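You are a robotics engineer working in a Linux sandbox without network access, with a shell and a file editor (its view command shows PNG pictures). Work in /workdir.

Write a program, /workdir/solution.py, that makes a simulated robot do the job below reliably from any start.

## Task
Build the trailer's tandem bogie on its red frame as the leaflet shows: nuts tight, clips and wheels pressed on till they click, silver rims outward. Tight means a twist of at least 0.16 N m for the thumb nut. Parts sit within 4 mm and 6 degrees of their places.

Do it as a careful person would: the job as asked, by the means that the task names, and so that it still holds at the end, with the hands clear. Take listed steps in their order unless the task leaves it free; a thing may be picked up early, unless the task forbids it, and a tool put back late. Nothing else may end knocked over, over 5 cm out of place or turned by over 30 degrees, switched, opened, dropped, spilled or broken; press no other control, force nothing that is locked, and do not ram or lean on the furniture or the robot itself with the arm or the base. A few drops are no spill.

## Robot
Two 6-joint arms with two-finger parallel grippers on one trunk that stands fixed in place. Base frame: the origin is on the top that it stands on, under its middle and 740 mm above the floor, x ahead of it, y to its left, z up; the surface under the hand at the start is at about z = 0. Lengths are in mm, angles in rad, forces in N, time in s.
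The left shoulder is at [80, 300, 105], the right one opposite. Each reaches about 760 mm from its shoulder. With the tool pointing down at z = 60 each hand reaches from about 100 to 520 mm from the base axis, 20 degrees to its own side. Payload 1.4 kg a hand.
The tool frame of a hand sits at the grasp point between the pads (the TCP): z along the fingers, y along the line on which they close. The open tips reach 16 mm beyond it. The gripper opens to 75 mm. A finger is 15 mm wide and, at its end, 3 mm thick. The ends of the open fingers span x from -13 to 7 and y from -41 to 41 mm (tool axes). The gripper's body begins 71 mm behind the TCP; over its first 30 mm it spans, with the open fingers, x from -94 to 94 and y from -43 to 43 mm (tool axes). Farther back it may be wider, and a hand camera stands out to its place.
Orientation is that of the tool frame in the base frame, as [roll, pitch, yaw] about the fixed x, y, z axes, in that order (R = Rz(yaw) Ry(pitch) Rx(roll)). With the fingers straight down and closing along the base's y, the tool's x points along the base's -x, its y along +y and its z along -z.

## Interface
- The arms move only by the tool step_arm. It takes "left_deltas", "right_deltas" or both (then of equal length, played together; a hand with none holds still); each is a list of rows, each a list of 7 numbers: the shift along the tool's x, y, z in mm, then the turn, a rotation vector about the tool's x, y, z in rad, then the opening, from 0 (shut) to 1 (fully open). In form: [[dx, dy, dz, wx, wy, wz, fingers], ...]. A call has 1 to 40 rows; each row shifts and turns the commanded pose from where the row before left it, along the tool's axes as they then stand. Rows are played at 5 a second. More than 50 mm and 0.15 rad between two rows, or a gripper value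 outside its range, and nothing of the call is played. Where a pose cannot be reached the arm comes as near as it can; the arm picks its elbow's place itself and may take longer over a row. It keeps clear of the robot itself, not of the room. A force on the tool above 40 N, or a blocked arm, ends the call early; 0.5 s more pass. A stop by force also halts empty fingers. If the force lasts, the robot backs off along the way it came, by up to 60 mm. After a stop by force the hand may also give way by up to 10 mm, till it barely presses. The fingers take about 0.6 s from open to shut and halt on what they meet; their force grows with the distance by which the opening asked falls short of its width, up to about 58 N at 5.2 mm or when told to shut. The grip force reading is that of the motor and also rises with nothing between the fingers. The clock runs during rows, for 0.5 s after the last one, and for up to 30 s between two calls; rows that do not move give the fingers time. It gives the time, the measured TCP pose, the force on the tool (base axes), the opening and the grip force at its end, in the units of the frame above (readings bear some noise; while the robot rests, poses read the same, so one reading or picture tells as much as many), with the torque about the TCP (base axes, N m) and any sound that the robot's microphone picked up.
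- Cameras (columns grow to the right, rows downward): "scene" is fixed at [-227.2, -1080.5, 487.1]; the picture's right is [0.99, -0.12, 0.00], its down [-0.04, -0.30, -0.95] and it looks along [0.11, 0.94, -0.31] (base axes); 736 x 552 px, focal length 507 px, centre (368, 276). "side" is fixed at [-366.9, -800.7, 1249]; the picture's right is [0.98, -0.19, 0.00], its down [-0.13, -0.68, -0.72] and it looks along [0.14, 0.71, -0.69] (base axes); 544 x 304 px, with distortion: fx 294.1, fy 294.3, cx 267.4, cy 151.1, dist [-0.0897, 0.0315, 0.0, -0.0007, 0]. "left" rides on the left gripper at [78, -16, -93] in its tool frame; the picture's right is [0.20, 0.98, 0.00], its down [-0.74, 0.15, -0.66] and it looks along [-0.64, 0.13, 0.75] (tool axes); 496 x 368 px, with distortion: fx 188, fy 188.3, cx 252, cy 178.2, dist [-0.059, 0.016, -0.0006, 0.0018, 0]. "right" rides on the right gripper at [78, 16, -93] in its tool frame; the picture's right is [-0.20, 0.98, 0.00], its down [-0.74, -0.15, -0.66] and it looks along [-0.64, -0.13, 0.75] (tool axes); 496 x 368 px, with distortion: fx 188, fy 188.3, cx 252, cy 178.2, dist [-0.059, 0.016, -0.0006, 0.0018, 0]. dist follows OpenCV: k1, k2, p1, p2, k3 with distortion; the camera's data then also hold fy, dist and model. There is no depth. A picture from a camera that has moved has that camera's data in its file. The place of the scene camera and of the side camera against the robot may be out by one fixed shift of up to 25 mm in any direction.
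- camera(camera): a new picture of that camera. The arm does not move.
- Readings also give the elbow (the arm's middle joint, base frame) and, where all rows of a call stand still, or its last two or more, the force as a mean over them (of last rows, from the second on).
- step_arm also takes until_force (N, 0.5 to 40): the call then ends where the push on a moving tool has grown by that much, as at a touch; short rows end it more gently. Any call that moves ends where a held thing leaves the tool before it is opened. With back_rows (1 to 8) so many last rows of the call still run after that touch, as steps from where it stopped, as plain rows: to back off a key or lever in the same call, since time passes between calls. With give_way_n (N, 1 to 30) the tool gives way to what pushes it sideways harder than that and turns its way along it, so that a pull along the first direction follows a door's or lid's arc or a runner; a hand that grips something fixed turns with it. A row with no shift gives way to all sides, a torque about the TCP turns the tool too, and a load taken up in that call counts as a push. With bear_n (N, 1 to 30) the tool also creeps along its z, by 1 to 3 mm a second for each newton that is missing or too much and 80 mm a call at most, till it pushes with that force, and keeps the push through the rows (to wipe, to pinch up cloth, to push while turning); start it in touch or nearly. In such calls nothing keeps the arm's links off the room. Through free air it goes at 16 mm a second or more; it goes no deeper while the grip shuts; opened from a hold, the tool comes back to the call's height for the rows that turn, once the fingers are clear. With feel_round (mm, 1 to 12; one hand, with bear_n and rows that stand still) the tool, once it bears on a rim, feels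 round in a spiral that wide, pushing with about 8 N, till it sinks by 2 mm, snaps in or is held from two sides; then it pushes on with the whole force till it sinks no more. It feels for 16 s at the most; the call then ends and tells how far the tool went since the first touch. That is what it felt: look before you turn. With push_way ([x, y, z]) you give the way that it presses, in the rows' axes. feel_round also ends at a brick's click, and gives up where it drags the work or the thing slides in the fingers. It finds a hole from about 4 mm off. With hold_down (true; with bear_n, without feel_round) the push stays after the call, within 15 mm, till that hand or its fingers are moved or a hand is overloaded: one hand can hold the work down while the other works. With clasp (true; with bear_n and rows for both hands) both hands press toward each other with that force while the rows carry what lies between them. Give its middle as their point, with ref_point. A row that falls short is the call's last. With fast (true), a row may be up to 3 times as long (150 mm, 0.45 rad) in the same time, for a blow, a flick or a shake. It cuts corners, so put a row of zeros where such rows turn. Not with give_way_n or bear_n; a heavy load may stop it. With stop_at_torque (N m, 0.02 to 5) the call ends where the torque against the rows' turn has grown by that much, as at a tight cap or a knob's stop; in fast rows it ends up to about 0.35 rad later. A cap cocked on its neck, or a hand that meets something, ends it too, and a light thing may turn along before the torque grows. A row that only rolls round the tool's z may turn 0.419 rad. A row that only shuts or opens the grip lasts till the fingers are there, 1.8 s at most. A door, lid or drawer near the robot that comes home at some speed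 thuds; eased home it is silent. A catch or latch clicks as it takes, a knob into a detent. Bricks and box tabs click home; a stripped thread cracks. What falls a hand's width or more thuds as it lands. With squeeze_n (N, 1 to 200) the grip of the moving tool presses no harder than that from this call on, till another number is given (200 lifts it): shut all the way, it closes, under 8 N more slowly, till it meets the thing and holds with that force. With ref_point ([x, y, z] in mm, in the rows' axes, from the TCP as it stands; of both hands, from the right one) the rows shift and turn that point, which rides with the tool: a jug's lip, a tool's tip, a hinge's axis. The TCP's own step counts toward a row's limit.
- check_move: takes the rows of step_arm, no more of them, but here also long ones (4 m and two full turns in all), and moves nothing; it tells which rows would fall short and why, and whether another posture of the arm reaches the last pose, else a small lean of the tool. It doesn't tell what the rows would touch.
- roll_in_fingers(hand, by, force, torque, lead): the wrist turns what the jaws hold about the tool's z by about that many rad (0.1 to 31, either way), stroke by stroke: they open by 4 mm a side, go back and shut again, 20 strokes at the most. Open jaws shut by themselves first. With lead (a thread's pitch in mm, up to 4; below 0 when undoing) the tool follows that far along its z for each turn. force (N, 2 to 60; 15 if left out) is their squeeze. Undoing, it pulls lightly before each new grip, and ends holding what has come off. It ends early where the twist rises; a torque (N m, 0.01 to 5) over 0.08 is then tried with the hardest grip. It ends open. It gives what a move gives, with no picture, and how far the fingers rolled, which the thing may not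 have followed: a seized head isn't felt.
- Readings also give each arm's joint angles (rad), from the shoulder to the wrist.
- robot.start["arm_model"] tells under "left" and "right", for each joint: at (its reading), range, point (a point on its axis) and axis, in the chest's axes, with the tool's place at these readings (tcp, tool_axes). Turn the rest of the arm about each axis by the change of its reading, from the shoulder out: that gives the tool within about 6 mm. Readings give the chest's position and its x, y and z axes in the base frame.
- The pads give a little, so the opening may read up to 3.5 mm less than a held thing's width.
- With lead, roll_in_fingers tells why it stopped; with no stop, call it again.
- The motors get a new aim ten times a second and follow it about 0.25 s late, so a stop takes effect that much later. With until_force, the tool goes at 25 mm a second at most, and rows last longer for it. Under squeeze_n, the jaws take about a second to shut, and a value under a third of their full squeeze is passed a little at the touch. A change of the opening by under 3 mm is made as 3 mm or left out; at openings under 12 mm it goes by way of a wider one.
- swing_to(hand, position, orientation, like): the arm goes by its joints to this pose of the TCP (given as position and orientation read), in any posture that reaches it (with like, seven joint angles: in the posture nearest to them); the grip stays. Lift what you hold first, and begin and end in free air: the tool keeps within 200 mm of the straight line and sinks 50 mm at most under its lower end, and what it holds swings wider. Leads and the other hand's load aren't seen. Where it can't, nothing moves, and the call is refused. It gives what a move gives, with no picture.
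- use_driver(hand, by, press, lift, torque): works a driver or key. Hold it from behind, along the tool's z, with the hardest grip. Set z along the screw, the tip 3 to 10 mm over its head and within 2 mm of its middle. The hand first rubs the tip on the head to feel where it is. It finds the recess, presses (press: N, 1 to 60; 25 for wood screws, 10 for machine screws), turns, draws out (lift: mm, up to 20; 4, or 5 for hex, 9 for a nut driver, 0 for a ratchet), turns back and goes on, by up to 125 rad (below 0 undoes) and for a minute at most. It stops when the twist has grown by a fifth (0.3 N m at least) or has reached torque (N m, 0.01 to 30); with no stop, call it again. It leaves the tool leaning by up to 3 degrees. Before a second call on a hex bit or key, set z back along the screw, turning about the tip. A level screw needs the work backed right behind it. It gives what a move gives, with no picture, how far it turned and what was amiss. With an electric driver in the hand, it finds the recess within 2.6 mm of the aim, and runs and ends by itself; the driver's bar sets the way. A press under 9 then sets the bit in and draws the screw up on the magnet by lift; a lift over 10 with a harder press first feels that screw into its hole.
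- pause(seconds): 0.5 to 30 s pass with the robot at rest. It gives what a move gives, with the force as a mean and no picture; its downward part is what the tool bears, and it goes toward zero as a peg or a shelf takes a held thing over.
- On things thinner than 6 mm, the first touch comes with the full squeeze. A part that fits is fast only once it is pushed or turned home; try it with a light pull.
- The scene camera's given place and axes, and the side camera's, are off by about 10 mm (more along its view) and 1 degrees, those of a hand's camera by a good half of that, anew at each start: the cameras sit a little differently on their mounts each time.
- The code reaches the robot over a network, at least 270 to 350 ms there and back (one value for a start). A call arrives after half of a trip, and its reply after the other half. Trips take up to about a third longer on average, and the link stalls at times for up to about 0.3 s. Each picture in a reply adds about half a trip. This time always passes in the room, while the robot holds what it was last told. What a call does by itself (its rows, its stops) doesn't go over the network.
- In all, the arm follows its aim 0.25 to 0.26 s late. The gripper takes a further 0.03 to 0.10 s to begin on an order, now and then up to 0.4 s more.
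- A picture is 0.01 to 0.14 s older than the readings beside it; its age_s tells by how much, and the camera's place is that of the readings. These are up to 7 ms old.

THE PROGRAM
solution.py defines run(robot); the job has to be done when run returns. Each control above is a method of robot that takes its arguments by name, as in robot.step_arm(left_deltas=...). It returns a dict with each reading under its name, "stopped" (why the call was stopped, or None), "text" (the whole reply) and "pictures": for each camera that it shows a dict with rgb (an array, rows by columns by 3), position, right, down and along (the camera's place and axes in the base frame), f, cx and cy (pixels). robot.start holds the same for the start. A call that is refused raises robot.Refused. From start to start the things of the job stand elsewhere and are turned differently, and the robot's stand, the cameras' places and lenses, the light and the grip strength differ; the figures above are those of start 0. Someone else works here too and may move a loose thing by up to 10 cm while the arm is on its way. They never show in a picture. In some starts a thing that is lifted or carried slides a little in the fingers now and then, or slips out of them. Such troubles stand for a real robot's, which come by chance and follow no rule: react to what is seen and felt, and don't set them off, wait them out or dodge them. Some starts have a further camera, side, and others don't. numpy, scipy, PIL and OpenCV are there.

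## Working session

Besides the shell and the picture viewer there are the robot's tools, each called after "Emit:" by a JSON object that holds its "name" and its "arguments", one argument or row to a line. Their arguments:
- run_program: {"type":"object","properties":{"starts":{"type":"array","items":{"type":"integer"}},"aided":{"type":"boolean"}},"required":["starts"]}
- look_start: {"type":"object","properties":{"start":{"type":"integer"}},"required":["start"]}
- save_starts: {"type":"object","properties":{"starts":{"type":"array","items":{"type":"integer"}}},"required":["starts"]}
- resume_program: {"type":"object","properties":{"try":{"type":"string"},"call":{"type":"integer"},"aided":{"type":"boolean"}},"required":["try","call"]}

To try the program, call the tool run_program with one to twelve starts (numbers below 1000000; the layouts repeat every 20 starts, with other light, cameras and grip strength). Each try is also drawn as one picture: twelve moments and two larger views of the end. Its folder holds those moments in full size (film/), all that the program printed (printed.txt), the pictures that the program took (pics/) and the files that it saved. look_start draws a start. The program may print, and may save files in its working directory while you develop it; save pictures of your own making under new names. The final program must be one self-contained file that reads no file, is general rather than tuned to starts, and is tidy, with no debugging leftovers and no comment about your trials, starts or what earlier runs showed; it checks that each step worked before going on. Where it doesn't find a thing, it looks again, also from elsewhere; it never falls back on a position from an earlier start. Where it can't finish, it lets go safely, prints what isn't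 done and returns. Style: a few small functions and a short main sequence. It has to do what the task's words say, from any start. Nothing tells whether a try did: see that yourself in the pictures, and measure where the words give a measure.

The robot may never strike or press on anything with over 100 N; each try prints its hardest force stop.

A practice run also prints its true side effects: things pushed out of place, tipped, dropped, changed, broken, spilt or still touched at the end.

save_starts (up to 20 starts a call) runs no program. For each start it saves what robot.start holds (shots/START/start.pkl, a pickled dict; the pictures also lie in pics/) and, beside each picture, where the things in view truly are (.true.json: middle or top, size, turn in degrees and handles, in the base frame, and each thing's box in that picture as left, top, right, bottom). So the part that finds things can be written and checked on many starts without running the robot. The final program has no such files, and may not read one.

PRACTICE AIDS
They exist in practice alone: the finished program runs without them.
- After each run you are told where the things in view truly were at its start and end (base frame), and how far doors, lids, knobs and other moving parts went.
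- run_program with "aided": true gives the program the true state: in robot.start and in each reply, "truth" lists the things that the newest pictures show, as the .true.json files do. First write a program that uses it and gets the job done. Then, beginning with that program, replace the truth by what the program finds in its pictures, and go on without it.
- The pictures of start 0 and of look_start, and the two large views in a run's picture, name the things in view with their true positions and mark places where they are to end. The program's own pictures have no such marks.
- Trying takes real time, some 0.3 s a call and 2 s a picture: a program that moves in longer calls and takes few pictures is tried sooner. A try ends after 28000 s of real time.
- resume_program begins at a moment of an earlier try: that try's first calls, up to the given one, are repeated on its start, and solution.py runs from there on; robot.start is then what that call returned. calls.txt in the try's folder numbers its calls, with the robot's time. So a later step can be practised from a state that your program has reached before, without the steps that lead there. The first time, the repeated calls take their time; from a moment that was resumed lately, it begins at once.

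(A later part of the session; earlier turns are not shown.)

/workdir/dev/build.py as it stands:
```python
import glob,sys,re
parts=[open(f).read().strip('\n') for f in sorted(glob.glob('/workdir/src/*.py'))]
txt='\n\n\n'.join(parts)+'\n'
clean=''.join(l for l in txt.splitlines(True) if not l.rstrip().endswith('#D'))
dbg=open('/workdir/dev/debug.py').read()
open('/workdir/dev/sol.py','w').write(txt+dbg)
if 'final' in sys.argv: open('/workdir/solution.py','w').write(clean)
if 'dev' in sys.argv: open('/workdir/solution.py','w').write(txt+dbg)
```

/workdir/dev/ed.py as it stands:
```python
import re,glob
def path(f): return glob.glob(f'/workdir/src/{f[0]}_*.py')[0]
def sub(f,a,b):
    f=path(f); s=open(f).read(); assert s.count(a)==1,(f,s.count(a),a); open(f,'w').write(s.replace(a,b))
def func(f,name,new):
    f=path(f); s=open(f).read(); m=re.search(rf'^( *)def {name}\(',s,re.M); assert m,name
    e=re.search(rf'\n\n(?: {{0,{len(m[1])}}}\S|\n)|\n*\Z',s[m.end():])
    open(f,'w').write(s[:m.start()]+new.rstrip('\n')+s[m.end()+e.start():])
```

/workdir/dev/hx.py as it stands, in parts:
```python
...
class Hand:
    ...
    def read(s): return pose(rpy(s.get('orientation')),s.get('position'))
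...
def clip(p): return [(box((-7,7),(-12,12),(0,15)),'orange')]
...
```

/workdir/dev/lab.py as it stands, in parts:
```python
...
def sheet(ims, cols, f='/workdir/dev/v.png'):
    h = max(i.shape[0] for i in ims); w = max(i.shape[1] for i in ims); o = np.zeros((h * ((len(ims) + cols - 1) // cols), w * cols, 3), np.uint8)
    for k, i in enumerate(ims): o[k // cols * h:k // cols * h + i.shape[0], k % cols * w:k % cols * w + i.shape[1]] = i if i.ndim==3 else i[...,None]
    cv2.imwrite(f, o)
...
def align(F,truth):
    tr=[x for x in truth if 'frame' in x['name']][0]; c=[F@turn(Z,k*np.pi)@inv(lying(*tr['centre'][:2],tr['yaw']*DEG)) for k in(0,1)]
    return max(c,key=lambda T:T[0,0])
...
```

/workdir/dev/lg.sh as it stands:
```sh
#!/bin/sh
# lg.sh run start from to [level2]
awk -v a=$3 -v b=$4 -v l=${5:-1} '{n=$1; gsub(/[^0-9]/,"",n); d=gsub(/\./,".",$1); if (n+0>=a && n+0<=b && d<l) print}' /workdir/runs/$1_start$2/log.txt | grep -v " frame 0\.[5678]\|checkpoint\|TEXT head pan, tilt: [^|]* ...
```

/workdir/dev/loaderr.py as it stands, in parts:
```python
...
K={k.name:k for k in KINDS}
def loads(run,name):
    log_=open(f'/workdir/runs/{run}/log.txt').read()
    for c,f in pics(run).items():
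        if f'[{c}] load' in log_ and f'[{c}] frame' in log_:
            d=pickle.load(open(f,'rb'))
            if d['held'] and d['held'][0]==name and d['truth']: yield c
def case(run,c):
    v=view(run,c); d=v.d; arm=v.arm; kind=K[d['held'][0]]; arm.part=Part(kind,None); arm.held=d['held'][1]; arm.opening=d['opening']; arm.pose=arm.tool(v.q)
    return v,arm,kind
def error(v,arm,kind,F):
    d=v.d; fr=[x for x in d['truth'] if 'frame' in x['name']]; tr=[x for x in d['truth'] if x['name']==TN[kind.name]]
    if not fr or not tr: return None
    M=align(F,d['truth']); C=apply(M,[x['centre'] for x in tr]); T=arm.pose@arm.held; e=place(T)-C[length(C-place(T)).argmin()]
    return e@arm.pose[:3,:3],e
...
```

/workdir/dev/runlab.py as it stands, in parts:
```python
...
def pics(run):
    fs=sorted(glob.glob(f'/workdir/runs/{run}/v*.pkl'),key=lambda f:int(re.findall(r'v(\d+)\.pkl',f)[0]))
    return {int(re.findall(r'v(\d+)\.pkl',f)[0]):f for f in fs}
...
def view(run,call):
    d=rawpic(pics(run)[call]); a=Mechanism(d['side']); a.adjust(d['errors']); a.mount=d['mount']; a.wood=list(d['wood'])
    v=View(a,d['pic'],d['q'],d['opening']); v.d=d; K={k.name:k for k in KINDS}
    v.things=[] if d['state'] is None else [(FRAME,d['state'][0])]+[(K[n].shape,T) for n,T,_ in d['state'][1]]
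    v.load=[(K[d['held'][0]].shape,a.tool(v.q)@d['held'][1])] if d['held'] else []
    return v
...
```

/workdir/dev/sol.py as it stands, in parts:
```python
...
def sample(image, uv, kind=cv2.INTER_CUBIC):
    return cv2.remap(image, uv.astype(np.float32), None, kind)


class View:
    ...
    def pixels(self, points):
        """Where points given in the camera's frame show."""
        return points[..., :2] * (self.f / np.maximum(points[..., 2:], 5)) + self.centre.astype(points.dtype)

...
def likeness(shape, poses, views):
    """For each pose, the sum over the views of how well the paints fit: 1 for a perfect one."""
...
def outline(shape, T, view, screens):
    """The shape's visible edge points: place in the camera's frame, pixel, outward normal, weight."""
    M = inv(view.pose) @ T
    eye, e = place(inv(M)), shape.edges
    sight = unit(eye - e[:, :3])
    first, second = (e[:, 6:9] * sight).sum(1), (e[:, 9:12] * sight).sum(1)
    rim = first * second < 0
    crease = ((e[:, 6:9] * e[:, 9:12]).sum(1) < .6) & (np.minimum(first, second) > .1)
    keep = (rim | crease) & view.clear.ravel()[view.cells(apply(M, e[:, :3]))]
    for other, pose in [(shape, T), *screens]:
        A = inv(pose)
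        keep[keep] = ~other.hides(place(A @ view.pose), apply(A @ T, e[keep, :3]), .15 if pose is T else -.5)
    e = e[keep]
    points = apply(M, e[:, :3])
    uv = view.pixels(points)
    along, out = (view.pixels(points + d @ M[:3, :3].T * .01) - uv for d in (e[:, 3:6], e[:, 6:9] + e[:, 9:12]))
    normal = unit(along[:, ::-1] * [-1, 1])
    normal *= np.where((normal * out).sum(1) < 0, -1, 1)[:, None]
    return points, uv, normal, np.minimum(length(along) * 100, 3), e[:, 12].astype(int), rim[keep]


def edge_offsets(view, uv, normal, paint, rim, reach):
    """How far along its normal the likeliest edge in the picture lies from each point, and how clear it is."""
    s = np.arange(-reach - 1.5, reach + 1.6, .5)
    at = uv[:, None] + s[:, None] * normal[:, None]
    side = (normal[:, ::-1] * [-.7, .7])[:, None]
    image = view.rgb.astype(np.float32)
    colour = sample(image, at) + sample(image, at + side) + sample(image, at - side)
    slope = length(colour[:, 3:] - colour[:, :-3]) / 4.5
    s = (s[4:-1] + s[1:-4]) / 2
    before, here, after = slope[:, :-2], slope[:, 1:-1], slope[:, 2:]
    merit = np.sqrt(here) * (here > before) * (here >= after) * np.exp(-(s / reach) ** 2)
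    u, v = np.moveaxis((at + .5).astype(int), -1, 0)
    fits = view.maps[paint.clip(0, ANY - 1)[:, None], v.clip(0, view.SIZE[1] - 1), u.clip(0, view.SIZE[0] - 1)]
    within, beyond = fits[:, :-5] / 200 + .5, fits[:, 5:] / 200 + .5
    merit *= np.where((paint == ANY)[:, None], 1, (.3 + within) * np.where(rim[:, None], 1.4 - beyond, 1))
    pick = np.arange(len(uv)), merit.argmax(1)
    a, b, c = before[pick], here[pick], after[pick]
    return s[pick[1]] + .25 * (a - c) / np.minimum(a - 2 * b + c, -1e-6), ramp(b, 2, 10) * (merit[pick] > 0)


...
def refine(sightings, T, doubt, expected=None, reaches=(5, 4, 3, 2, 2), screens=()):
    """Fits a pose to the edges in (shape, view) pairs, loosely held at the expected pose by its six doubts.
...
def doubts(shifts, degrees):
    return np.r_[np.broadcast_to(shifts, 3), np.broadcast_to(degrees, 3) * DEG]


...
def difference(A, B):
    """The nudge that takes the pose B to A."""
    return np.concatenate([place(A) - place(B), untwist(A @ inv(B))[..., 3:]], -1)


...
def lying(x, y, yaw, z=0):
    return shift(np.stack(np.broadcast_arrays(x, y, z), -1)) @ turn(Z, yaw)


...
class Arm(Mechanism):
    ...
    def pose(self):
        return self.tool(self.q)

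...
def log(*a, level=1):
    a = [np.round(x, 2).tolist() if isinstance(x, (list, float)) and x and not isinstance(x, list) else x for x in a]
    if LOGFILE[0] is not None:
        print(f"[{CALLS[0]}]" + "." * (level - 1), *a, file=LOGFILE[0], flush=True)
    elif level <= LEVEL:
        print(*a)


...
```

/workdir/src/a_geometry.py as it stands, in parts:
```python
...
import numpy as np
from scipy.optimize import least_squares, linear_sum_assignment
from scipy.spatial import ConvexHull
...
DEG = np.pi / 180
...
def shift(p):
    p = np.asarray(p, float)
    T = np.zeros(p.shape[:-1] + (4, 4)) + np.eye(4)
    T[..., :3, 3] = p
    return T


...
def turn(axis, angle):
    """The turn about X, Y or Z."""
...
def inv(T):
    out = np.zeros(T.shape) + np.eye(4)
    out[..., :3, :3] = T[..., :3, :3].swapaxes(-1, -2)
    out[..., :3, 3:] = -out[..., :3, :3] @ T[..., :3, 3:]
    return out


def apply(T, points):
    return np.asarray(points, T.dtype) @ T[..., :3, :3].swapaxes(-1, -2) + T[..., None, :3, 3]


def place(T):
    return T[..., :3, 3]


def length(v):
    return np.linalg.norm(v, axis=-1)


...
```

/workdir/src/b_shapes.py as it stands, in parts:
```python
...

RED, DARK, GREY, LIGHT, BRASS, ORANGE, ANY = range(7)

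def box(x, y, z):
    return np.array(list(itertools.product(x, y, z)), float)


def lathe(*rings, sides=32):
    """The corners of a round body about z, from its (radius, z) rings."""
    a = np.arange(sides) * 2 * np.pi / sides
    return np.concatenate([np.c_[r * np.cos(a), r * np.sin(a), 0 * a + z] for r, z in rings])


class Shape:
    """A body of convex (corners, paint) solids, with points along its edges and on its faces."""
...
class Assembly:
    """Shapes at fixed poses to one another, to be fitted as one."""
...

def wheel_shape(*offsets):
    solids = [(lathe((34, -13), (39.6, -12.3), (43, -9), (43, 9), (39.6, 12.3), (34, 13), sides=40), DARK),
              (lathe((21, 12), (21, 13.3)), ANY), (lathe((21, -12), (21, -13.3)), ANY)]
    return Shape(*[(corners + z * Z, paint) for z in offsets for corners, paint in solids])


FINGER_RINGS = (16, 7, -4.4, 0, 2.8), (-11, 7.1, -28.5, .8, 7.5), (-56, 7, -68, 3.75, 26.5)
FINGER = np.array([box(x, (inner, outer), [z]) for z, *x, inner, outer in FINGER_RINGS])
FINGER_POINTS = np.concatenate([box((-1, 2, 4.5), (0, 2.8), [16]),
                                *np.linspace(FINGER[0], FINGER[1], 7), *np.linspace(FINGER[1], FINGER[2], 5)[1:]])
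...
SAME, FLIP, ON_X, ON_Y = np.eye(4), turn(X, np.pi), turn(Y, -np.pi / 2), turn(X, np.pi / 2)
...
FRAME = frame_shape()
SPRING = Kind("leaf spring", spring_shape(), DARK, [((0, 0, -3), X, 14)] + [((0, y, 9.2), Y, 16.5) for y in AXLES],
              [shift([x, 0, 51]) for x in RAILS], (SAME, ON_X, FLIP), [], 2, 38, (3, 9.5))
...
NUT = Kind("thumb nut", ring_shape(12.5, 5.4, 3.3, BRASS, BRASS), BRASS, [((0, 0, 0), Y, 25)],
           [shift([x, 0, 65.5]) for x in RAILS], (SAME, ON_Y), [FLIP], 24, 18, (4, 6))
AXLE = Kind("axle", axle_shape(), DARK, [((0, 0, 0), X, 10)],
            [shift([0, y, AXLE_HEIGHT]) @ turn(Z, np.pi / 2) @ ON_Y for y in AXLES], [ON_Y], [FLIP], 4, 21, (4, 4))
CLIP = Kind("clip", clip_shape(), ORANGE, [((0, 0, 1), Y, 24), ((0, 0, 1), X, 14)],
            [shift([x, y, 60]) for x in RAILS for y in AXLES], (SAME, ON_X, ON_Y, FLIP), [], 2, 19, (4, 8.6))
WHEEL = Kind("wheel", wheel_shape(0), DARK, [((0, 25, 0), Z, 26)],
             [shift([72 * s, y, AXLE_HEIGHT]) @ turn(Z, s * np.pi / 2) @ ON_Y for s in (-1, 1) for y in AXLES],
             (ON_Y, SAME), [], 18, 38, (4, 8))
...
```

View /workdir/dev/v.png

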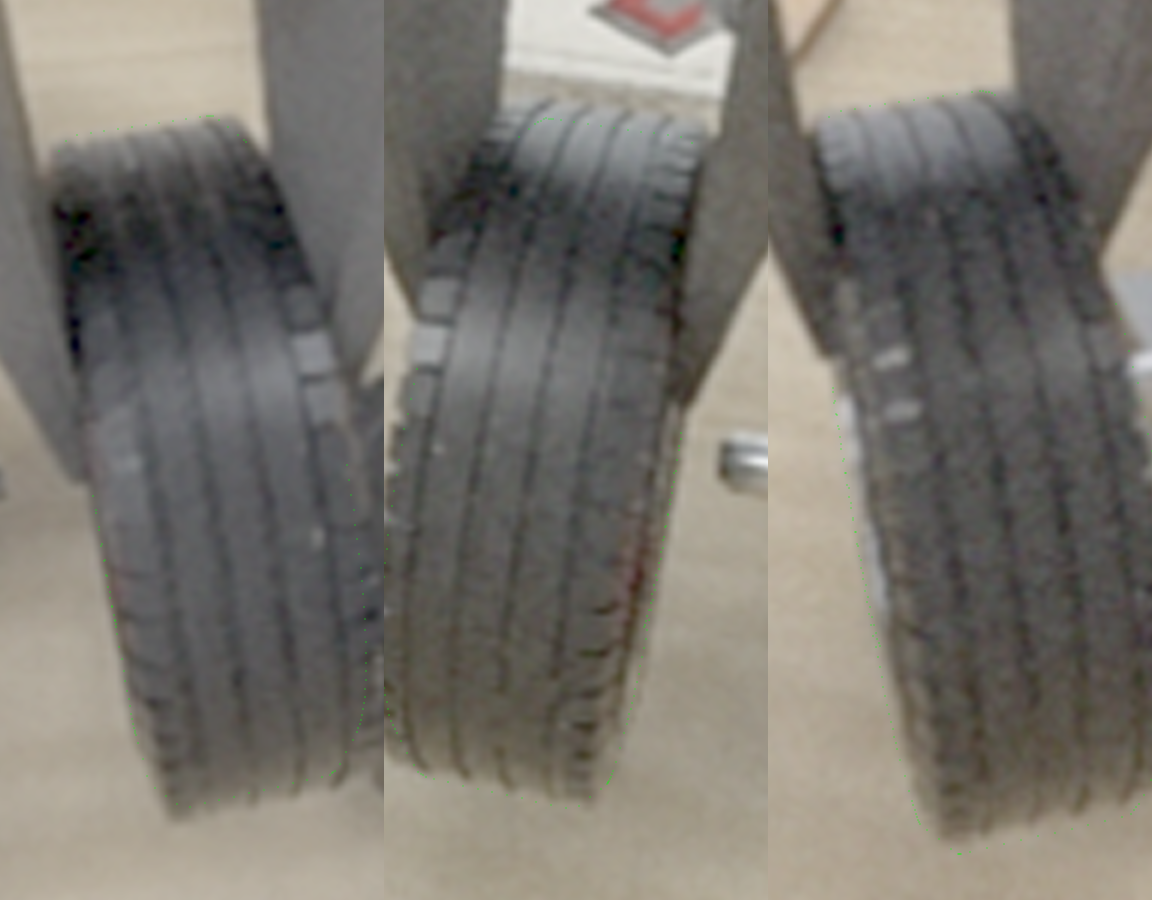

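```bash
cd /workdir/dev; export OMP_NUM_THREADS=1; cat > fr.py <<'E'
from loaderr import *
import time
sol.LEVEL=0
def assembly(v,kinds=(NUT,CLIP,AXLE,WHEEL,SPRING)):
    return Assembly([(FRAME,SAME)]+[(K[n].shape,K[n].seats[s]) for n,T,s in v.d['state'][1] if s is not None and K[n] in kinds])
def bestframe(v,arm,kind):
    F0=v.d['state'][0]; A=assembly(v); load=[(kind.shape,arm.pose@arm.held)]
    fits=[refine([(A,v)],shift(d)@F0,doubts((3,3,1.2),(.3,.3,1.5)),F0,(6,4,3,2),load) for d in box((0,-5,5),(0,-5,5),[0])]
    b=max(fits,key=lambda f:f[1]); return b[0],b[1],fits[0][1]
if __name__=='__main__':
  out={}
  for run in ('033_start1','033_start3','033_start4'):
    for c in list(loads(run,'wheel'))[::1 if run[-1]!='4' else 2]:
        v,arm,kind=case(run,c); F,s,s0=bestframe(v,arm,kind); e=error(v,arm,kind,F)
        if e is None: continue
        out[run,c]=(F,s,place(arm.held)-e[0]); print(run[-1],c,arm.side[0],f'{s0:.2f} {s:.2f}',(place(arm.held)-e[0]).round(1),end=' | ',flush=True)
  pickle.dump(out,open('wh.pkl','wb'))
E
python fr.py | sed 's/  */ /g; s/\[ /[/g'; python - <<'E'
from fr import *
W=pickle.load(open('wh.pkl','rb')); ims=[]
for (run,c),(F,s,h) in list(W.items())[::4]:
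    v,arm,kind=case(run,c); T=arm.held.copy(); T[[0,2],3]=h[[0,2]]; M=inv(arm.mount)@T; eye=place(inv(M)); a0=np.arctan2(eye[1],eye[0])
    a,z=np.meshgrid(a0+np.arange(-70,70,.5)*DEG,np.arange(-14,14,.2),indexing='ij')
    P=np.stack([42.7*np.cos(a),42.7*np.sin(a),z],-1); im=sample(v.rgb,v.pixels(apply(M,P.reshape(-1,3))).reshape(a.shape+(2,)))
    g=im.mean(2); p=(g-cv2.GaussianBlur(g,(0,0),6))[60:220].mean(0); k=[i for i in range(20,120) if p[i]==p[i-8:i+9].min()]
    print(run[-1],c,np.round(z[0,k],1))
    ims.append(np.clip(g*2.2,0,255).astype(np.uint8))
sheet(ims,7)
E
```

```text
1 965 r 0.73 0.73 [-1.2 2. 31.7] | 1 985 r 0.71 0.71 [-0.5 1.6 31.6] | 1 1012 r 0.71 0.71 [-0.7 2.2 31. ] | 1 1033 r 0.71 0.71 [-1.4 1.7 31.7] | 1 1054 r 0.70 0.70 [-1. 1.2 31.2] | 1 1074 r 0.71 0.71 [-0.9 1.8 32. ] | 1 1128 r 0.66 0.66 [1.2 1.4 35.3] | 1 1207 l 0.55 0.55 [2.1 -1.5 36.6] | 1 1232 l 0.64 0.64 [1.5 -0.3 37.7] | 1 1249 l 0.66 0.66 [1.4 0.3 37.5] | 1 1276 l 0.68 0.68 [1.5 0.2 37.5] | 1 1300 l 0.67 0.67 [1. -0.4 37.8] | 1 1362 l 0.66 0.66 [4.7 -0.5 36.9] | 1 1434 r 0.46 0.52 [13. -1.5 32. ] | 1 1461 r 0.60 0.60 [12.9 1. 32.1] | 1 1485 r 0.63 0.63 [12.6 0.8 32.3] | 3 830 r 0.57 0.71 [11.8 1.3 35.6] | 3 849 r 0.71 0.71 [13.1 0.9 35. ] | 3 871 r 0.72 0.72 [12.4 1.7 35.8] | 3 891 r 0.72 0.72 [12.7 1.3 35.4] | 3 909 r 0.71 0.71 [13.1 1. 35.3] | 3 932 r 0.70 0.70 [13. 1.4 35.3] | 3 984 r 0.75 0.75 [-5.2 0.5 33.1] | 3 1041 l 0.62 0.62 [1.3 -0.2 34. ] | 3 1107 l 0.69 0.69 [1.1 -2.1 35.3] | 4 816 r 0.70 0.70 [-3.6 -0.5 32.8] | 4 905 r 0.44 0.44 [-6.1 -0.9 31. ] | 4 942 r 0.40 0.45 [-7.6 3.6 34.8] | 4 981 r 0.47 0.56 [-6.4 -0.6 33.3] | 4 1020 r 0.48 0.64 [-6.5 0.1 33.4] | 4 1096 r 0.41 0.63 [10.5 -1. 32.6] | 4 1139 r 0.43 0.67 [10.3 -0.1 33.6] | 4 1186 r 0.45 0.61 [10.5 0.3 33.4] | 4 1268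 r 0.45 0.65 [14. 0.8 30.5] | 4 1306 r 0.46 0.62 [14.8 0.6 30.5] | 4 1343 r 0.46 0.59 [13.5 1. 31.9] | 4 1423 r 0.41 0.51 [15.7 0.7 32.7] | 4 1472 r 0.43 0.45 [15.3 0.4 32.4] | 4 1518 r 0.44 0.45 [18.6 4.4 26.4] | 4 1597 r 0.48 0.58 [13.1 1.2 31.1] | 4 1632 r 0.50 0.55 [13.6 1.7 31.2] | 4 1674 r 0.51 0.51 [19.5 1.5 26.3] | 1 965 [-6.2 -1.   4. ]
1 1054 [-6.6 -1.6  3.4  6. ]
1 1232 [-7.2 -2.2  3.   5.6  8. ]
1 1362 [-7.2 -2.   0.6  3.   8. ]
3 830 [-7.  -1.8  3.2  5.8  8.4]
3 909 [-6.6 -1.6  3.6  8.6]
3 1107 [-6.  -3.4 -1.   1.6  4.   9. ]
4 981 [-7.4 -2.2  2.8  8. ]
4 1186 [-7.4 -2.2  3.   8. ]
4 1423 [-7.4 -2.2  3.   8.2]
4 1632 [-7.6 -2.4  2.6  7.4]
```

View /workdir/dev/v.png

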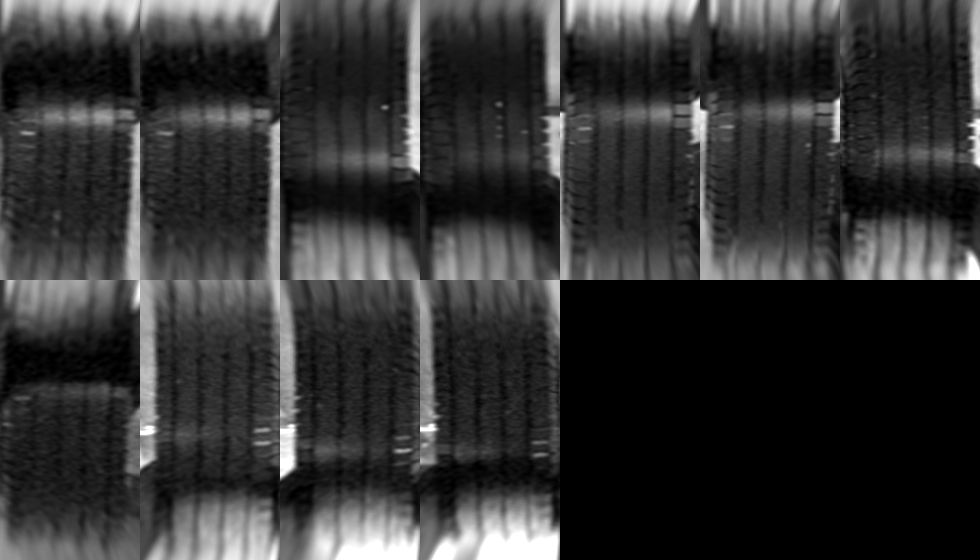

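```bash
cd /workdir/dev; export OMP_NUM_THREADS=1; python - <<'E'
from ed import *
sub('b','RED, DARK, GREY, LIGHT, BRASS, ORANGE, ANY = range(7)','RED, DARK, GREY, LIGHT, BRASS, ORANGE, ANY, GROOVE = range(8)')
func('b','wheel_shape','''def wheel_shape(*offsets):
    solids = [(lathe((34, -13), (39.6, -12.3), (43, -9), (43, 9), (39.6, 12.3), (34, 13), sides=40), DARK),
              (lathe((21, 12), (21, 13.3)), ANY), (lathe((21, -12), (21, -13.3)), ANY)]
    shape = Shape(*[(corners + z * Z, paint) for z in offsets for corners, paint in solids])
    grooves = lathe(*[(43, z + 5.1 * k) for z in offsets for k in (-1.5, -.5, .5, 1.5)], sides=135)
    out = grooves * [1, 1, 0] / 43
    shape.edges = np.r_[shape.edges, np.c_[grooves, 2 * np.cross(Z, out), out, out, np.full(len(out), GROOVE)]]
    return shape
''')
sub('c','''    keep = (rim | crease) & view''','''    groove = (e[:, 12] == GROOVE) & (first > .3) & (length(eye - e[:, :3]) < 150)
    keep = (rim | crease | groove) & view''')
sub('c','''    s = (s[4:-1] + s[1:-4]) / 2
''','''    dip = -gaussian_filter1d(colour[:, 1:-2] + colour[:, 2:-1], 1.6, axis=1, order=2).sum(-1)
    slope = np.where((paint == GROOVE)[:, None], (-dip / 2).clip(0), slope)
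    s = (s[4:-1] + s[1:-4]) / 2
''')
sub('c','''    dip = -gaussian_filter1d(colour[:, 1:-2] + colour[:, 2:-1], 1.6, axis=1, order=2).sum(-1)
    slope = np.where((paint == GROOVE)[:, None], (-dip / 2).clip(0), slope)
''','''    dip = gaussian_filter1d(colour[:, 1:-2] + colour[:, 2:-1], 1.6, axis=1, order=2).sum(-1).clip(0)
    slope = np.where((paint == GROOVE)[:, None], dip / 2, slope)
''')
sub('c','np.where((paint == ANY)[:, None], 1,','np.where((paint >= ANY)[:, None], 1,')
sub('a','from scipy.optimize','from scipy.ndimage import gaussian_filter1d\nfrom scipy.optimize')
E
python build.py; cat > wh.py <<'E'
from fr import *
W=pickle.load(open('wh.pkl','rb')); R=[]
for (run,c),(F,s,h) in list(W.items()):
    if s<.58: continue
    v,arm,kind=case(run,c); own=copy(v); own.pose=arm.mount; out=[]
    for d in ((0,0,0),(3,0,0),(0,0,4),(-2,0,-3)):
        T=arm.held.copy(); T[[0,2],3]=h[[0,2]]; T[1,3]=0; T0=shift(d)@T
        T,sh,H=refine([(kind.shape,own)],T0,doubts((1.5,.3,1),(.5,3,.5)),T0,(4,3,2,2)); out.append(np.r_[place(T)-h*[1,0,1],sh])
    out=np.array(out); R.append(out)
    if len(sys.argv)>1: print(run[-1],c,out[:,[0,2]].round(1).tolist(),out[0,[1,3]].round(2))
R=np.array(R); print(R.mean(0),R.std(0),sep='\n')
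E
python wh.py v
```

```text
1 965 [[-0.0, 1.1], [1.3, 0.3], [-0.6, 3.5], [-1.7, -2.8]] [-0.71  0.62]
1 985 [[-0.5, 1.0], [2.3, 0.2], [0.2, 3.8], [-1.9, -3.5]] [-0.62  0.6 ]
1 1012 [[-0.4, 1.7], [1.1, 0.6], [-0.6, 2.4], [-2.2, -2.8]] [-0.59  0.63]
1 1033 [[0.3, 1.0], [1.8, -0.0], [-0.4, 3.4], [-1.6, -3.1]] [-0.69  0.61]
1 1054 [[0.0, 1.3], [1.8, -0.1], [-0.5, 3.3], [-1.6, -2.9]] [-0.66  0.58]
1 1074 [[0.1, 0.6], [2.2, 0.2], [-0.7, 3.5], [-1.5, -3.1]] [-0.63  0.57]
1 1128 [[0.2, -0.3], [2.6, 0.9], [0.6, 2.9], [-1.6, -2.9]] [0.13 0.56]
1 1232 [[-0.1, -0.5], [2.1, 0.5], [0.5, 2.9], [-2.1, -1.9]] [-0.03  0.65]
1 1249 [[0.0, -0.3], [2.0, 0.6], [0.5, 2.8], [-2.1, -2.8]] [-0.01  0.65]
1 1276 [[-0.1, -0.2], [1.6, 0.3], [0.5, 2.7], [-2.0, -1.9]] [0.   0.64]
1 1300 [[0.3, -0.1], [2.0, 0.1], [0.3, 2.8], [-1.7, -1.4]] [0.05 0.67]
1 1362 [[-0.3, -0.6], [1.6, 0.6], [-0.7, 2.6], [-2.2, -2.3]] [-0.13  0.58]
1 1461 [[0.3, 0.7], [1.9, -0.3], [0.3, 1.7], [-2.2, -2.5]] [0.21 0.54]
1 1485 [[0.3, 0.8], [2.1, 0.2], [0.7, 1.3], [-1.4, -2.6]] [0.09 0.57]
3 830 [[0.2, 0.1], [3.0, -0.8], [0.2, 1.3], [-1.9, -2.9]] [0.14 0.58]
3 849 [[-0.3, 0.3], [2.6, 0.2], [-0.3, 3.5], [-2.4, -2.1]] [0.31 0.61]
3 871 [[-0.1, 0.1], [2.4, -0.2], [0.2, 3.3], [-1.9, -2.8]] [0.31 0.63]
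3 891 [[-0.1, 0.4], [2.8, -0.0], [0.1, 3.2], [-2.2, -2.3]] [-0.    0.58]
3 909 [[0.0, 0.0], [2.8, 0.0], [-0.2, 3.1], [-2.6, -2.4]] [0.37 0.63]
3 932 [[0.2, -0.2], [2.7, -0.1], [-0.1, 2.1], [-2.4, -2.6]] [0.16 0.6 ]
3 984 [[-0.2, 0.2], [2.6, -0.3], [0.3, 3.1], [-1.6, -2.4]] [0.32 0.62]
3 1041 [[0.3, -0.4], [2.1, 0.6], [-0.0, 2.7], [-1.8, -2.7]] [-0.12  0.78]
3 1107 [[0.1, -0.1], [2.1, -0.2], [-0.6, 4.4], [-1.8, -2.9]] [0.26 0.65]
4 816 [[-0.9, -0.4], [2.3, 0.8], [0.3, 3.3], [-2.5, -2.0]] [-0.99  0.57]
4 1020 [[-0.4, -0.5], [1.8, 0.7], [0.1, 3.4], [-2.0, -2.3]] [-0.13  0.48]
4 1096 [[0.3, 0.0], [2.6, 0.9], [-0.0, 3.0], [-2.0, -2.1]] [-0.24  0.67]
4 1139 [[0.4, -0.6], [2.8, 0.5], [-0.0, 2.7], [-1.8, -2.5]] [-0.21  0.7 ]
4 1186 [[0.1, -0.4], [2.6, 0.4], [-0.2, 2.6], [-1.9, -2.7]] [-0.26  0.73]
4 1268 [[0.4, -0.1], [2.5, 0.3], [1.0, 2.3], [-2.2, -2.2]] [-0.13  0.63]
4 1306 [[0.4, 0.1], [2.4, 0.7], [0.2, 2.0], [-1.8, -2.4]] [-0.12  0.69]
4 1343 [[0.2, -0.2], [2.8, -0.5], [1.2, 1.3], [-2.0, -3.0]] [-0.13  0.63]
[[ 0.03 -0.13  0.14  0.62]
 [ 2.23 -0.08  0.23  0.56]
 [ 0.07 -0.07  2.8   0.51]
 [-1.95 -0.04 -2.55  0.56]]
[[0.31 0.35 0.6  0.06]
 [0.47 0.29 0.41 0.07]
 [0.46 0.37 0.72 0.11]
 [0.29 0.27 0.43 0.07]]
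```

```bash
cd /workdir/dev; export OMP_NUM_THREADS=1; cat > wh.py <<'E'
from fr import *
W=pickle.load(open('wh.pkl','rb')); R=[]; rng=np.random.default_rng(0)
for (run,c),(F,s,h) in list(W.items()):
    if s<.58: continue
    v,arm,kind=case(run,c); own=copy(v); own.pose=arm.mount; out=[]
    T=arm.held.copy(); T[[0,2],3]=h[[0,2]]+rng.uniform(-1.5,1.5,2); T[1,3]=0; t=time.time()
    fits=[refine([(kind.shape,own)],T0,doubts((4,.3,4),(.5,3,.5)),T0,(4,3,2,2,2)) for T0 in shift(box(np.arange(-6,7,3),[0],np.arange(-6,7,3)))@T]
    fits.sort(key=lambda f:-f[1]); out=np.array([np.r_[place(f[0])-h*[1,0,1],f[1]] for f in fits]); R.append(out[0])
    if len(sys.argv)>1: print(run[-1],c,out[:4,[0,2]].round(1).tolist(),out[:4,3].round(2),out[0,1].round(1),round(time.time()-t,1), (np.diag(np.linalg.inv(fits[0][2]+np.diag(1/doubts((4,.3,4),(.5,3,.5))**2)))**.5)[:3])
R=np.array(R); print(R.mean(0),R.std(0),sep='\n')
E
python wh.py v
```

```text
1 965 [[-0.2, 1.4], [-0.1, 1.4], [0.0, 1.2], [-0.1, 1.3]] [0.64 0.64 0.64 0.62] -0.8 0.3 [0.22 0.1  0.39]
1 985 [[-0.6, 1.3], [-0.6, 1.3], [-0.7, 1.3], [-0.6, 1.3]] [0.66 0.66 0.62 0.6 ] -0.7 0.4 [0.22 0.1  0.38]
1 1012 [[-0.5, 2.0], [-0.5, 2.0], [0.6, 1.0], [-2.0, 2.2]] [0.64 0.64 0.58 0.58] -0.6 0.4 [0.22 0.11 0.38]
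1 1033 [[0.3, 1.1], [0.2, 1.2], [0.2, 1.2], [0.4, 1.0]] [0.63 0.63 0.62 0.62] -0.8 0.4 [0.21 0.1  0.38]
1 1054 [[0.0, 1.5], [-0.1, 1.7], [-0.1, 1.7], [0.3, 1.2]] [0.6  0.6  0.59 0.57] -0.8 0.4 [0.23 0.11 0.38]
1 1074 [[-0.0, 0.8], [-0.1, 0.7], [0.1, 0.7], [2.1, 3.2]] [0.6  0.59 0.59 0.56] -0.7 0.4 [0.23 0.12 0.38]
1 1128 [[0.5, -0.6], [-0.1, -0.2], [0.1, -0.1], [0.4, -1.2]] [0.57 0.56 0.56 0.55] 0.2 0.3 [0.26 0.09 0.41]
1 1232 [[-0.1, -0.8], [0.1, -0.7], [-0.6, -0.3], [-0.5, 0.8]] [0.65 0.65 0.63 0.61] -0.0 0.3 [0.22 0.09 0.34]
1 1249 [[-0.2, -0.1], [0.2, -0.5], [0.2, -0.5], [-0.7, 0.1]] [0.65 0.65 0.65 0.62] -0.0 0.4 [0.23 0.09 0.34]
1 1276 [[0.9, 0.5], [-0.1, -0.8], [-0.2, -1.2], [-0.2, 0.9]] [0.65 0.65 0.64 0.64] 0.0 0.4 [0.32 0.1  0.41]
1 1300 [[0.5, -0.2], [0.1, 0.2], [0.8, -3.1], [1.6, 0.8]] [0.68 0.67 0.65 0.64] 0.0 0.4 [0.23 0.1  0.42]
1 1362 [[-0.3, -1.2], [-0.2, -0.1], [-0.8, -1.0], [-0.8, 0.4]] [0.6  0.58 0.57 0.57] -0.2 0.4 [0.21 0.09 0.38]
1 1461 [[0.5, 0.8], [0.3, 0.9], [0.1, 0.7], [-0.6, 1.7]] [0.54 0.54 0.53 0.51] 0.3 0.4 [0.24 0.08 0.37]
1 1485 [[0.9, 0.3], [1.0, 0.3], [0.2, 1.1], [-0.3, 1.4]] [0.57 0.57 0.56 0.54] 0.2 0.4 [0.22 0.07 0.36]
3 830 [[0.7, 0.1], [1.1, -0.1], [0.4, -1.4], [3.5, -2.8]] [0.63 0.63 0.61 0.59] 0.5 0.4 [0.17 0.12 0.3 ]
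3 849 [[0.0, 0.0], [-2.4, -0.4], [-1.5, 1.5], [-0.0, -0.5]] [0.6  0.59 0.59 0.58] 0.1 0.4 [0.17 0.17 0.28]
3 871 [[-0.7, 0.8], [-0.7, 0.8], [-1.8, -3.0], [-0.9, -1.1]] [0.6  0.6  0.58 0.58] -0.1 0.4 [0.15 0.16 0.29]
3 891 [[-0.1, 0.4], [0.1, 3.5], [-2.8, -1.6], [-5.4, -4.6]] [0.58 0.55 0.55 0.54] -0.1 0.4 [0.17 0.16 0.3 ]
3 909 [[0.0, 0.1], [-0.3, -0.5], [-2.8, -0.5], [-0.2, 2.7]] [0.64 0.6  0.59 0.58] 0.5 0.4 [0.15 0.13 0.29]
3 932 [[-1.1, 0.9], [0.4, -0.8], [-1.1, -0.8], [0.8, -0.7]] [0.65 0.58 0.57 0.57] 0.7 0.4 [0.16 0.07 0.32]
3 984 [[-0.3, 0.2], [0.0, 0.7], [-0.8, 1.4], [0.5, -3.5]] [0.62 0.61 0.61 0.6 ] 0.3 0.4 [0.22 0.12 0.41]
3 1041 [[0.4, -0.6], [0.4, 0.7], [0.9, -0.4], [2.7, 2.0]] [0.78 0.77 0.76 0.74] -0.1 0.4 [0.18 0.09 0.3 ]
3 1107 [[0.4, 0.7], [0.4, -0.6], [-0.1, 1.0], [-0.6, -0.7]] [0.7  0.7  0.7  0.67] 0.4 0.4 [0.23 0.11 0.36]
4 816 [[-1.2, -1.0], [-1.4, -0.1], [0.3, -1.3], [-0.3, -2.4]] [0.58 0.57 0.56 0.55] -0.9 0.4 [0.23 0.11 0.51]
4 1020 [[-1.1, -0.0], [1.1, -1.7], [-1.2, -1.5], [-3.8, -0.3]] [0.48 0.46 0.46 0.46] -0.2 0.4 [0.28 0.11 0.37]
4 1096 [[0.4, -0.1], [0.4, -0.2], [0.6, 0.4], [-1.0, 1.1]] [0.68 0.67 0.64 0.62] -0.2 0.4 [0.18 0.09 0.3 ]
4 1139 [[0.5, -0.8], [0.4, -0.9], [-0.3, -0.1], [0.9, -0.1]] [0.71 0.71 0.67 0.65] -0.2 0.4 [0.18 0.1  0.3 ]
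4 1186 [[0.2, -0.5], [0.1, -0.4], [1.0, -1.1], [1.2, -0.9]] [0.72 0.72 0.68 0.66] -0.1 0.4 [0.14 0.09 0.25]
4 1268 [[0.9, 0.3], [1.6, -0.3], [1.2, 0.8], [-0.2, -1.4]] [0.67 0.67 0.67 0.65] -0.1 0.4 [0.2  0.09 0.31]
4 1306 [[0.3, 0.3], [1.3, -0.5], [2.2, 1.4], [0.2, 1.3]] [0.69 0.66 0.64 0.63] -0.1 0.4 [0.16 0.08 0.28]
4 1343 [[2.1, -1.4], [1.9, -1.3], [2.5, -0.2], [1.3, 1.0]] [0.7  0.69 0.66 0.63] 0.0 0.4 [0.16 0.1  0.25]
[ 0.1  -0.12  0.2   0.64]
[0.67 0.41 0.81 0.06]
```

```bash
cd /workdir/dev; export OMP_NUM_THREADS=1; cat > fr2.py <<'E'
from fr import *
out={}
for run in sys.argv[1:]:
    log_=open(f'/workdir/runs/{run}/log.txt').read(); good=None; row=[]
    for c,f in pics(run).items():
        if f'[{c}] frame' not in log_: continue
        v=view(run,c); fr=[x for x in v.d['truth'] if 'frame' in x['name']]
        if not fr: row.append(f'{c}:notruth'); continue
        if good is None: M=align(v.d['state'][0],v.d['truth']); M=lying(M[0,3],M[1,3],np.arctan2(M[1,0],M[0,0])); good=1
        F0=M@lying(*fr[0]['centre'][:2],fr[0]['yaw']*DEG); F0=F0 if F0[:3,0]@v.d['state'][0][:3,0]>0 else F0@turn(Z,np.pi)
        A=assembly(v); fit=lambda T,S=A:refine([(S,v)],T,doubts((3,3,1.2),(.3,.3,1.5)),F0,(6,4,3,2,2),v.load)
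        T,s,H=fit(F0); T2,s2,_=fit(F0@shift(15*Y)); T3,s3,_=fit(F0@shift(30*X))
        out[run,c]=(s,s2,s3,difference(T,F0),length(place(T2)-place(T)),likeness(FRAME,np.array([T,T2,T3]),[v]),v.arm.side)
        if s<.52: row.append(f'{c}{v.arm.side[0]}:{s:.2f}/{s2:.2f} {difference(T,F0)[:3].round(0)}')
    S=np.array([o[:3] for k,o in out.items() if k[0]==run]); D=np.array([o[3] for k,o in out.items() if k[0]==run]); L=np.array([o[5] for k,o in out.items() if k[0]==run])
    print(run,len(S),np.percentile(S,[5,50,95],axis=0).T.round(2).tolist(),'like',np.percentile(L,[5,50,95],axis=0).T.round(2).tolist(),D[:,:3].std(0).round(1),(D[:,3:].std(0)/DEG).round(1)); print('   ',*row[:14],flush=True)
E
(python fr2.py 033_start0 033_start1 033_start3 033_start6 > o0.txt &  python fr2.py 033_start4 033_start7 033_start13 033_start16 > o1.txt; wait); cat o0.txt o1.txt | sed 's/  */ /g; s/\[ /[/g'
```

```text
033_start0 27 [[0.68, 0.77, 0.84], [0.46, 0.54, 0.59], [0.2, 0.26, 0.34]] like [[0.4, 0.57, 0.6], [0.3, 0.41, 0.48], [0.01, 0.11, 0.14]] [0.6 0.5 0.4] [0.3 0.1 0.1]
 
033_start1 59 [[0.56, 0.7, 0.8], [0.25, 0.43, 0.59], [0.15, 0.31, 0.36]] like [[0.2, 0.4, 0.68], [0.16, 0.35, 0.51], [-0.07, 0.06, 0.18]] [0.7 0.5 0.4] [0.2 0.2 0.1]
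 1387l:0.49/0.22 [1. -0. 0.]
033_start3 45 [[0.67, 0.75, 0.79], [0.35, 0.42, 0.55], [0.19, 0.28, 0.33]] like [[0.21, 0.44, 0.69], [0.2, 0.35, 0.54], [-0.09, 0.07, 0.21]] [0.5 0.7 0.6] [0.2 0.2 0.1]
 
033_start6 2 [[0.75, 0.78, 0.81], [0.58, 0.59, 0.6], [0.24, 0.26, 0.28]] like [[0.43, 0.44, 0.45], [0.37, 0.37, 0.37], [0.06, 0.08, 0.09]] [0.6 0.3 0.2] [0.1 0.2 0. ]
 
033_start4 68 [[0.43, 0.69, 0.79], [0.31, 0.42, 0.59], [0.23, 0.31, 0.36]] like [[0.14, 0.34, 0.67], [0.11, 0.3, 0.49], [-0.06, 0.02, 0.19]] [0.6 0.5 0.6] [0.3 0.2 0.2]
 884r:0.35/0.31 [-1. -2. 1.] 905r:0.35/0.36 [-0. -0. 0.] 1403r:0.37/0.27 [2. 0. 0.] 1446r:0.37/0.28 [1. -0. 0.]
033_start7 39 [[0.58, 0.73, 0.8], [0.31, 0.44, 0.55], [0.16, 0.27, 0.33]] like [[0.26, 0.51, 0.63], [0.17, 0.39, 0.51], [-0.0, 0.1, 0.2]] [0.7 0.9 0.5] [0.3 0.1 0.2]
 1238l:0.35/0.22 [0. -0. -0.]
033_start13 37 [[0.55, 0.7, 0.76], [0.29, 0.39, 0.5], [0.11, 0.21, 0.28]] like [[0.39, 0.48, 0.65], [0.27, 0.34, 0.51], [-0.02, 0.07, 0.17]] [0.5 0.5 0.5] [0.3 0.2 0.2]
 742r:0.41/0.25 [-2. -1. -1.] 754r:0.50/0.29 [-2. -0. -1.]
033_start16 39 [[0.24, 0.38, 0.74], [0.2, 0.3, 0.54], [0.12, 0.19, 0.3]] like [[0.33, 0.41, 0.6], [0.25, 0.31, 0.42], [-0.07, 0.06, 0.12]] [0.6 0.7 0.7] [0.5 0.3 0.2]
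 307l:0.31/0.24 [0. 1. 0.] 323l:0.26/0.25 [0. 2. -1.] 340l:0.26/0.22 [-1. 0. 1.] 344l:0.24/0.20 [-1. 1. 0.] 360l:0.22/0.19 [-0. 0. 0.] 373l:0.24/0.20 [-1. -0. 1.] 392l:0.25/0.20 [-1. 0. 0.] 406l:0.24/0.19 [-1. 0. 0.] 465l:0.34/0.31 [1. 0. 0.] 484l:0.43/0.33 [0. 1. 1.] 519l:0.37/0.30 [1. 2. 0.] 554l:0.35/0.29 [1. 2. 1.] 588l:0.43/0.32 [0. 1. 1.] 625l:0.40/0.28 [0. 1. 1.]
```

```bash
cd /workdir/dev; export OMP_NUM_THREADS=1; python runlab.py 033_start4 884 1403; cp v.png v2.png; python runlab.py 033_start16 307 484; python - <<'E'
import cv2,numpy as np
cv2.imwrite('v.png',np.vstack([cv2.imread('v2.png'),cv2.imread('v.png')]))
E
W=200 ./lg.sh 033 16 205 325 1
```

```text
[212] led in washer 1 0 -0.9 [0.3 0.1 -0.9] [-0.1, 0.7, 0.4] (368.4,4.5,71.2 yaw -136 z [0.12, 0.12, -0.99])
[216] SEATED washer 1 0.76 [-0.9 -0. 0. ] [0. -0.6 -0. ]
[216] choose thumb nut [[2.1, 2.0], [1.6, 1.6]] stops 0
[219] TEXT right hand out of reach, approached as far as the arm can: row 7 (row 7: the arm would meet the other arm; short by 18.0 mm and 0.052 rad)
[219] TROUBLE the arm fell short
[220] choose thumb nut [[2.1, 2.0], [1.6, 1.6]] stops 0
[221] TEXT right hand out of reach, approached as far as the arm can: row 1 (row 1: the arm would meet the other arm; short by 31.0 mm and 0.07 rad)
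[221] TROUBLE the arm fell short
[222] choose thumb nut [[2.1, 2.0], [1.6, 1.6]] stops 0
[223] TEXT right hand out of reach, approached as far as the arm can: row 1 (row 1: the arm would meet the other arm; short by 34.0 mm and 0.07 rad)
[223] TROUBLE the arm fell short
[224] choose thumb nut [[2.1, 2.0], [1.6, 1.6]] stops 0
[225] TEXT right hand out of reach, approached as far as the arm can: row 1 (row 1: the arm would meet the other arm; short by 29.0 mm and 0.087 rad)
[225] TROUBLE the arm fell short
[226] choose thumb nut [[2.1, 2.0], [1.6, 1.6]] stops 0
[231] inspect thumb nut right (171.8,216.7,5.3 yaw 29 z [-0.0, 0.0, 1.0]) 0.77 [-1.7 -0.8 0.6]
[231] choose thumb nut [[2.1, 2.0], [1.4, 1.4]] stops 0
[232] TEXT right hand out of reach, approached as far as the arm can: row 5 (row 5: the arm would meet the other arm; short by 3.0 mm and 0.017 rad)
[232] TROUBLE the arm fell short
[234] choose thumb nut [[2.1, 2.0], [1.8, 1.8]] stops 0
[234] route 23 56.0
[237] route 13 35.0
[241] inspect thumb nut left (173.8,217.8,1.6 yaw 58 z [-0.0, 0.0, 1.0]) 0.75 [2. 1.1 -3.6]
[241] choose thumb nut [[1.8, 1.7], [60.0, 5.6]] stops 0
[245] inspect thumb nut left (508.2,62.5,6.5 yaw -52 z [0.0, -0.0, 1.0]) 0.75 [-0.6 -0.8 2.3]
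[245] choose thumb nut [[1.0, 1.0], [60.0, 5.6]] stops 0
[248] hover thumb nut 0.59 [-0.6 0.4 0.2] [-0. -0.4 0. ] (505.3,63.7,18.4 yaw 158 z [0.32, -0.13, -0.94])
[258] gripped 1.8 23.4 [1.6 0. 1.7]
[264] load 0.66 0.81 [-2. 0.1 -0.3] [0. 3.1 -0. ] 23.4
[274] led in thumb nut 0 0 6.7 [-1.1 0.6 6.7] [1.8, -0.2, 6.9] (369.3,-56.2,79.2 yaw 104 z [0.1, -0.38, -0.92])
[281] load 0.73 0.39 [0.4 0.1 -0.3] [-0. -0. 0.] 23.2
[294] led in thumb nut 0 1 6.1 [-1.2 0.2 6.1] [3.2, -2.2, 8.9] (368.8,-56.7,79.4 yaw 104 z [0.1, -0.37, -0.92])
[307] load 0.78 0.77 [0.9 0.2 0.1] [0.1 -2. -0. ] 22.4
[307] frame 0.25 [1.1 -0.1 -0.3] [0. -0.1 -0.2]
[314] TROUBLE the frame has moved
[323] load 0.41 0.39 [-0.1 -0. 0.3] [-0. 4.2 0. ] 22.0
```

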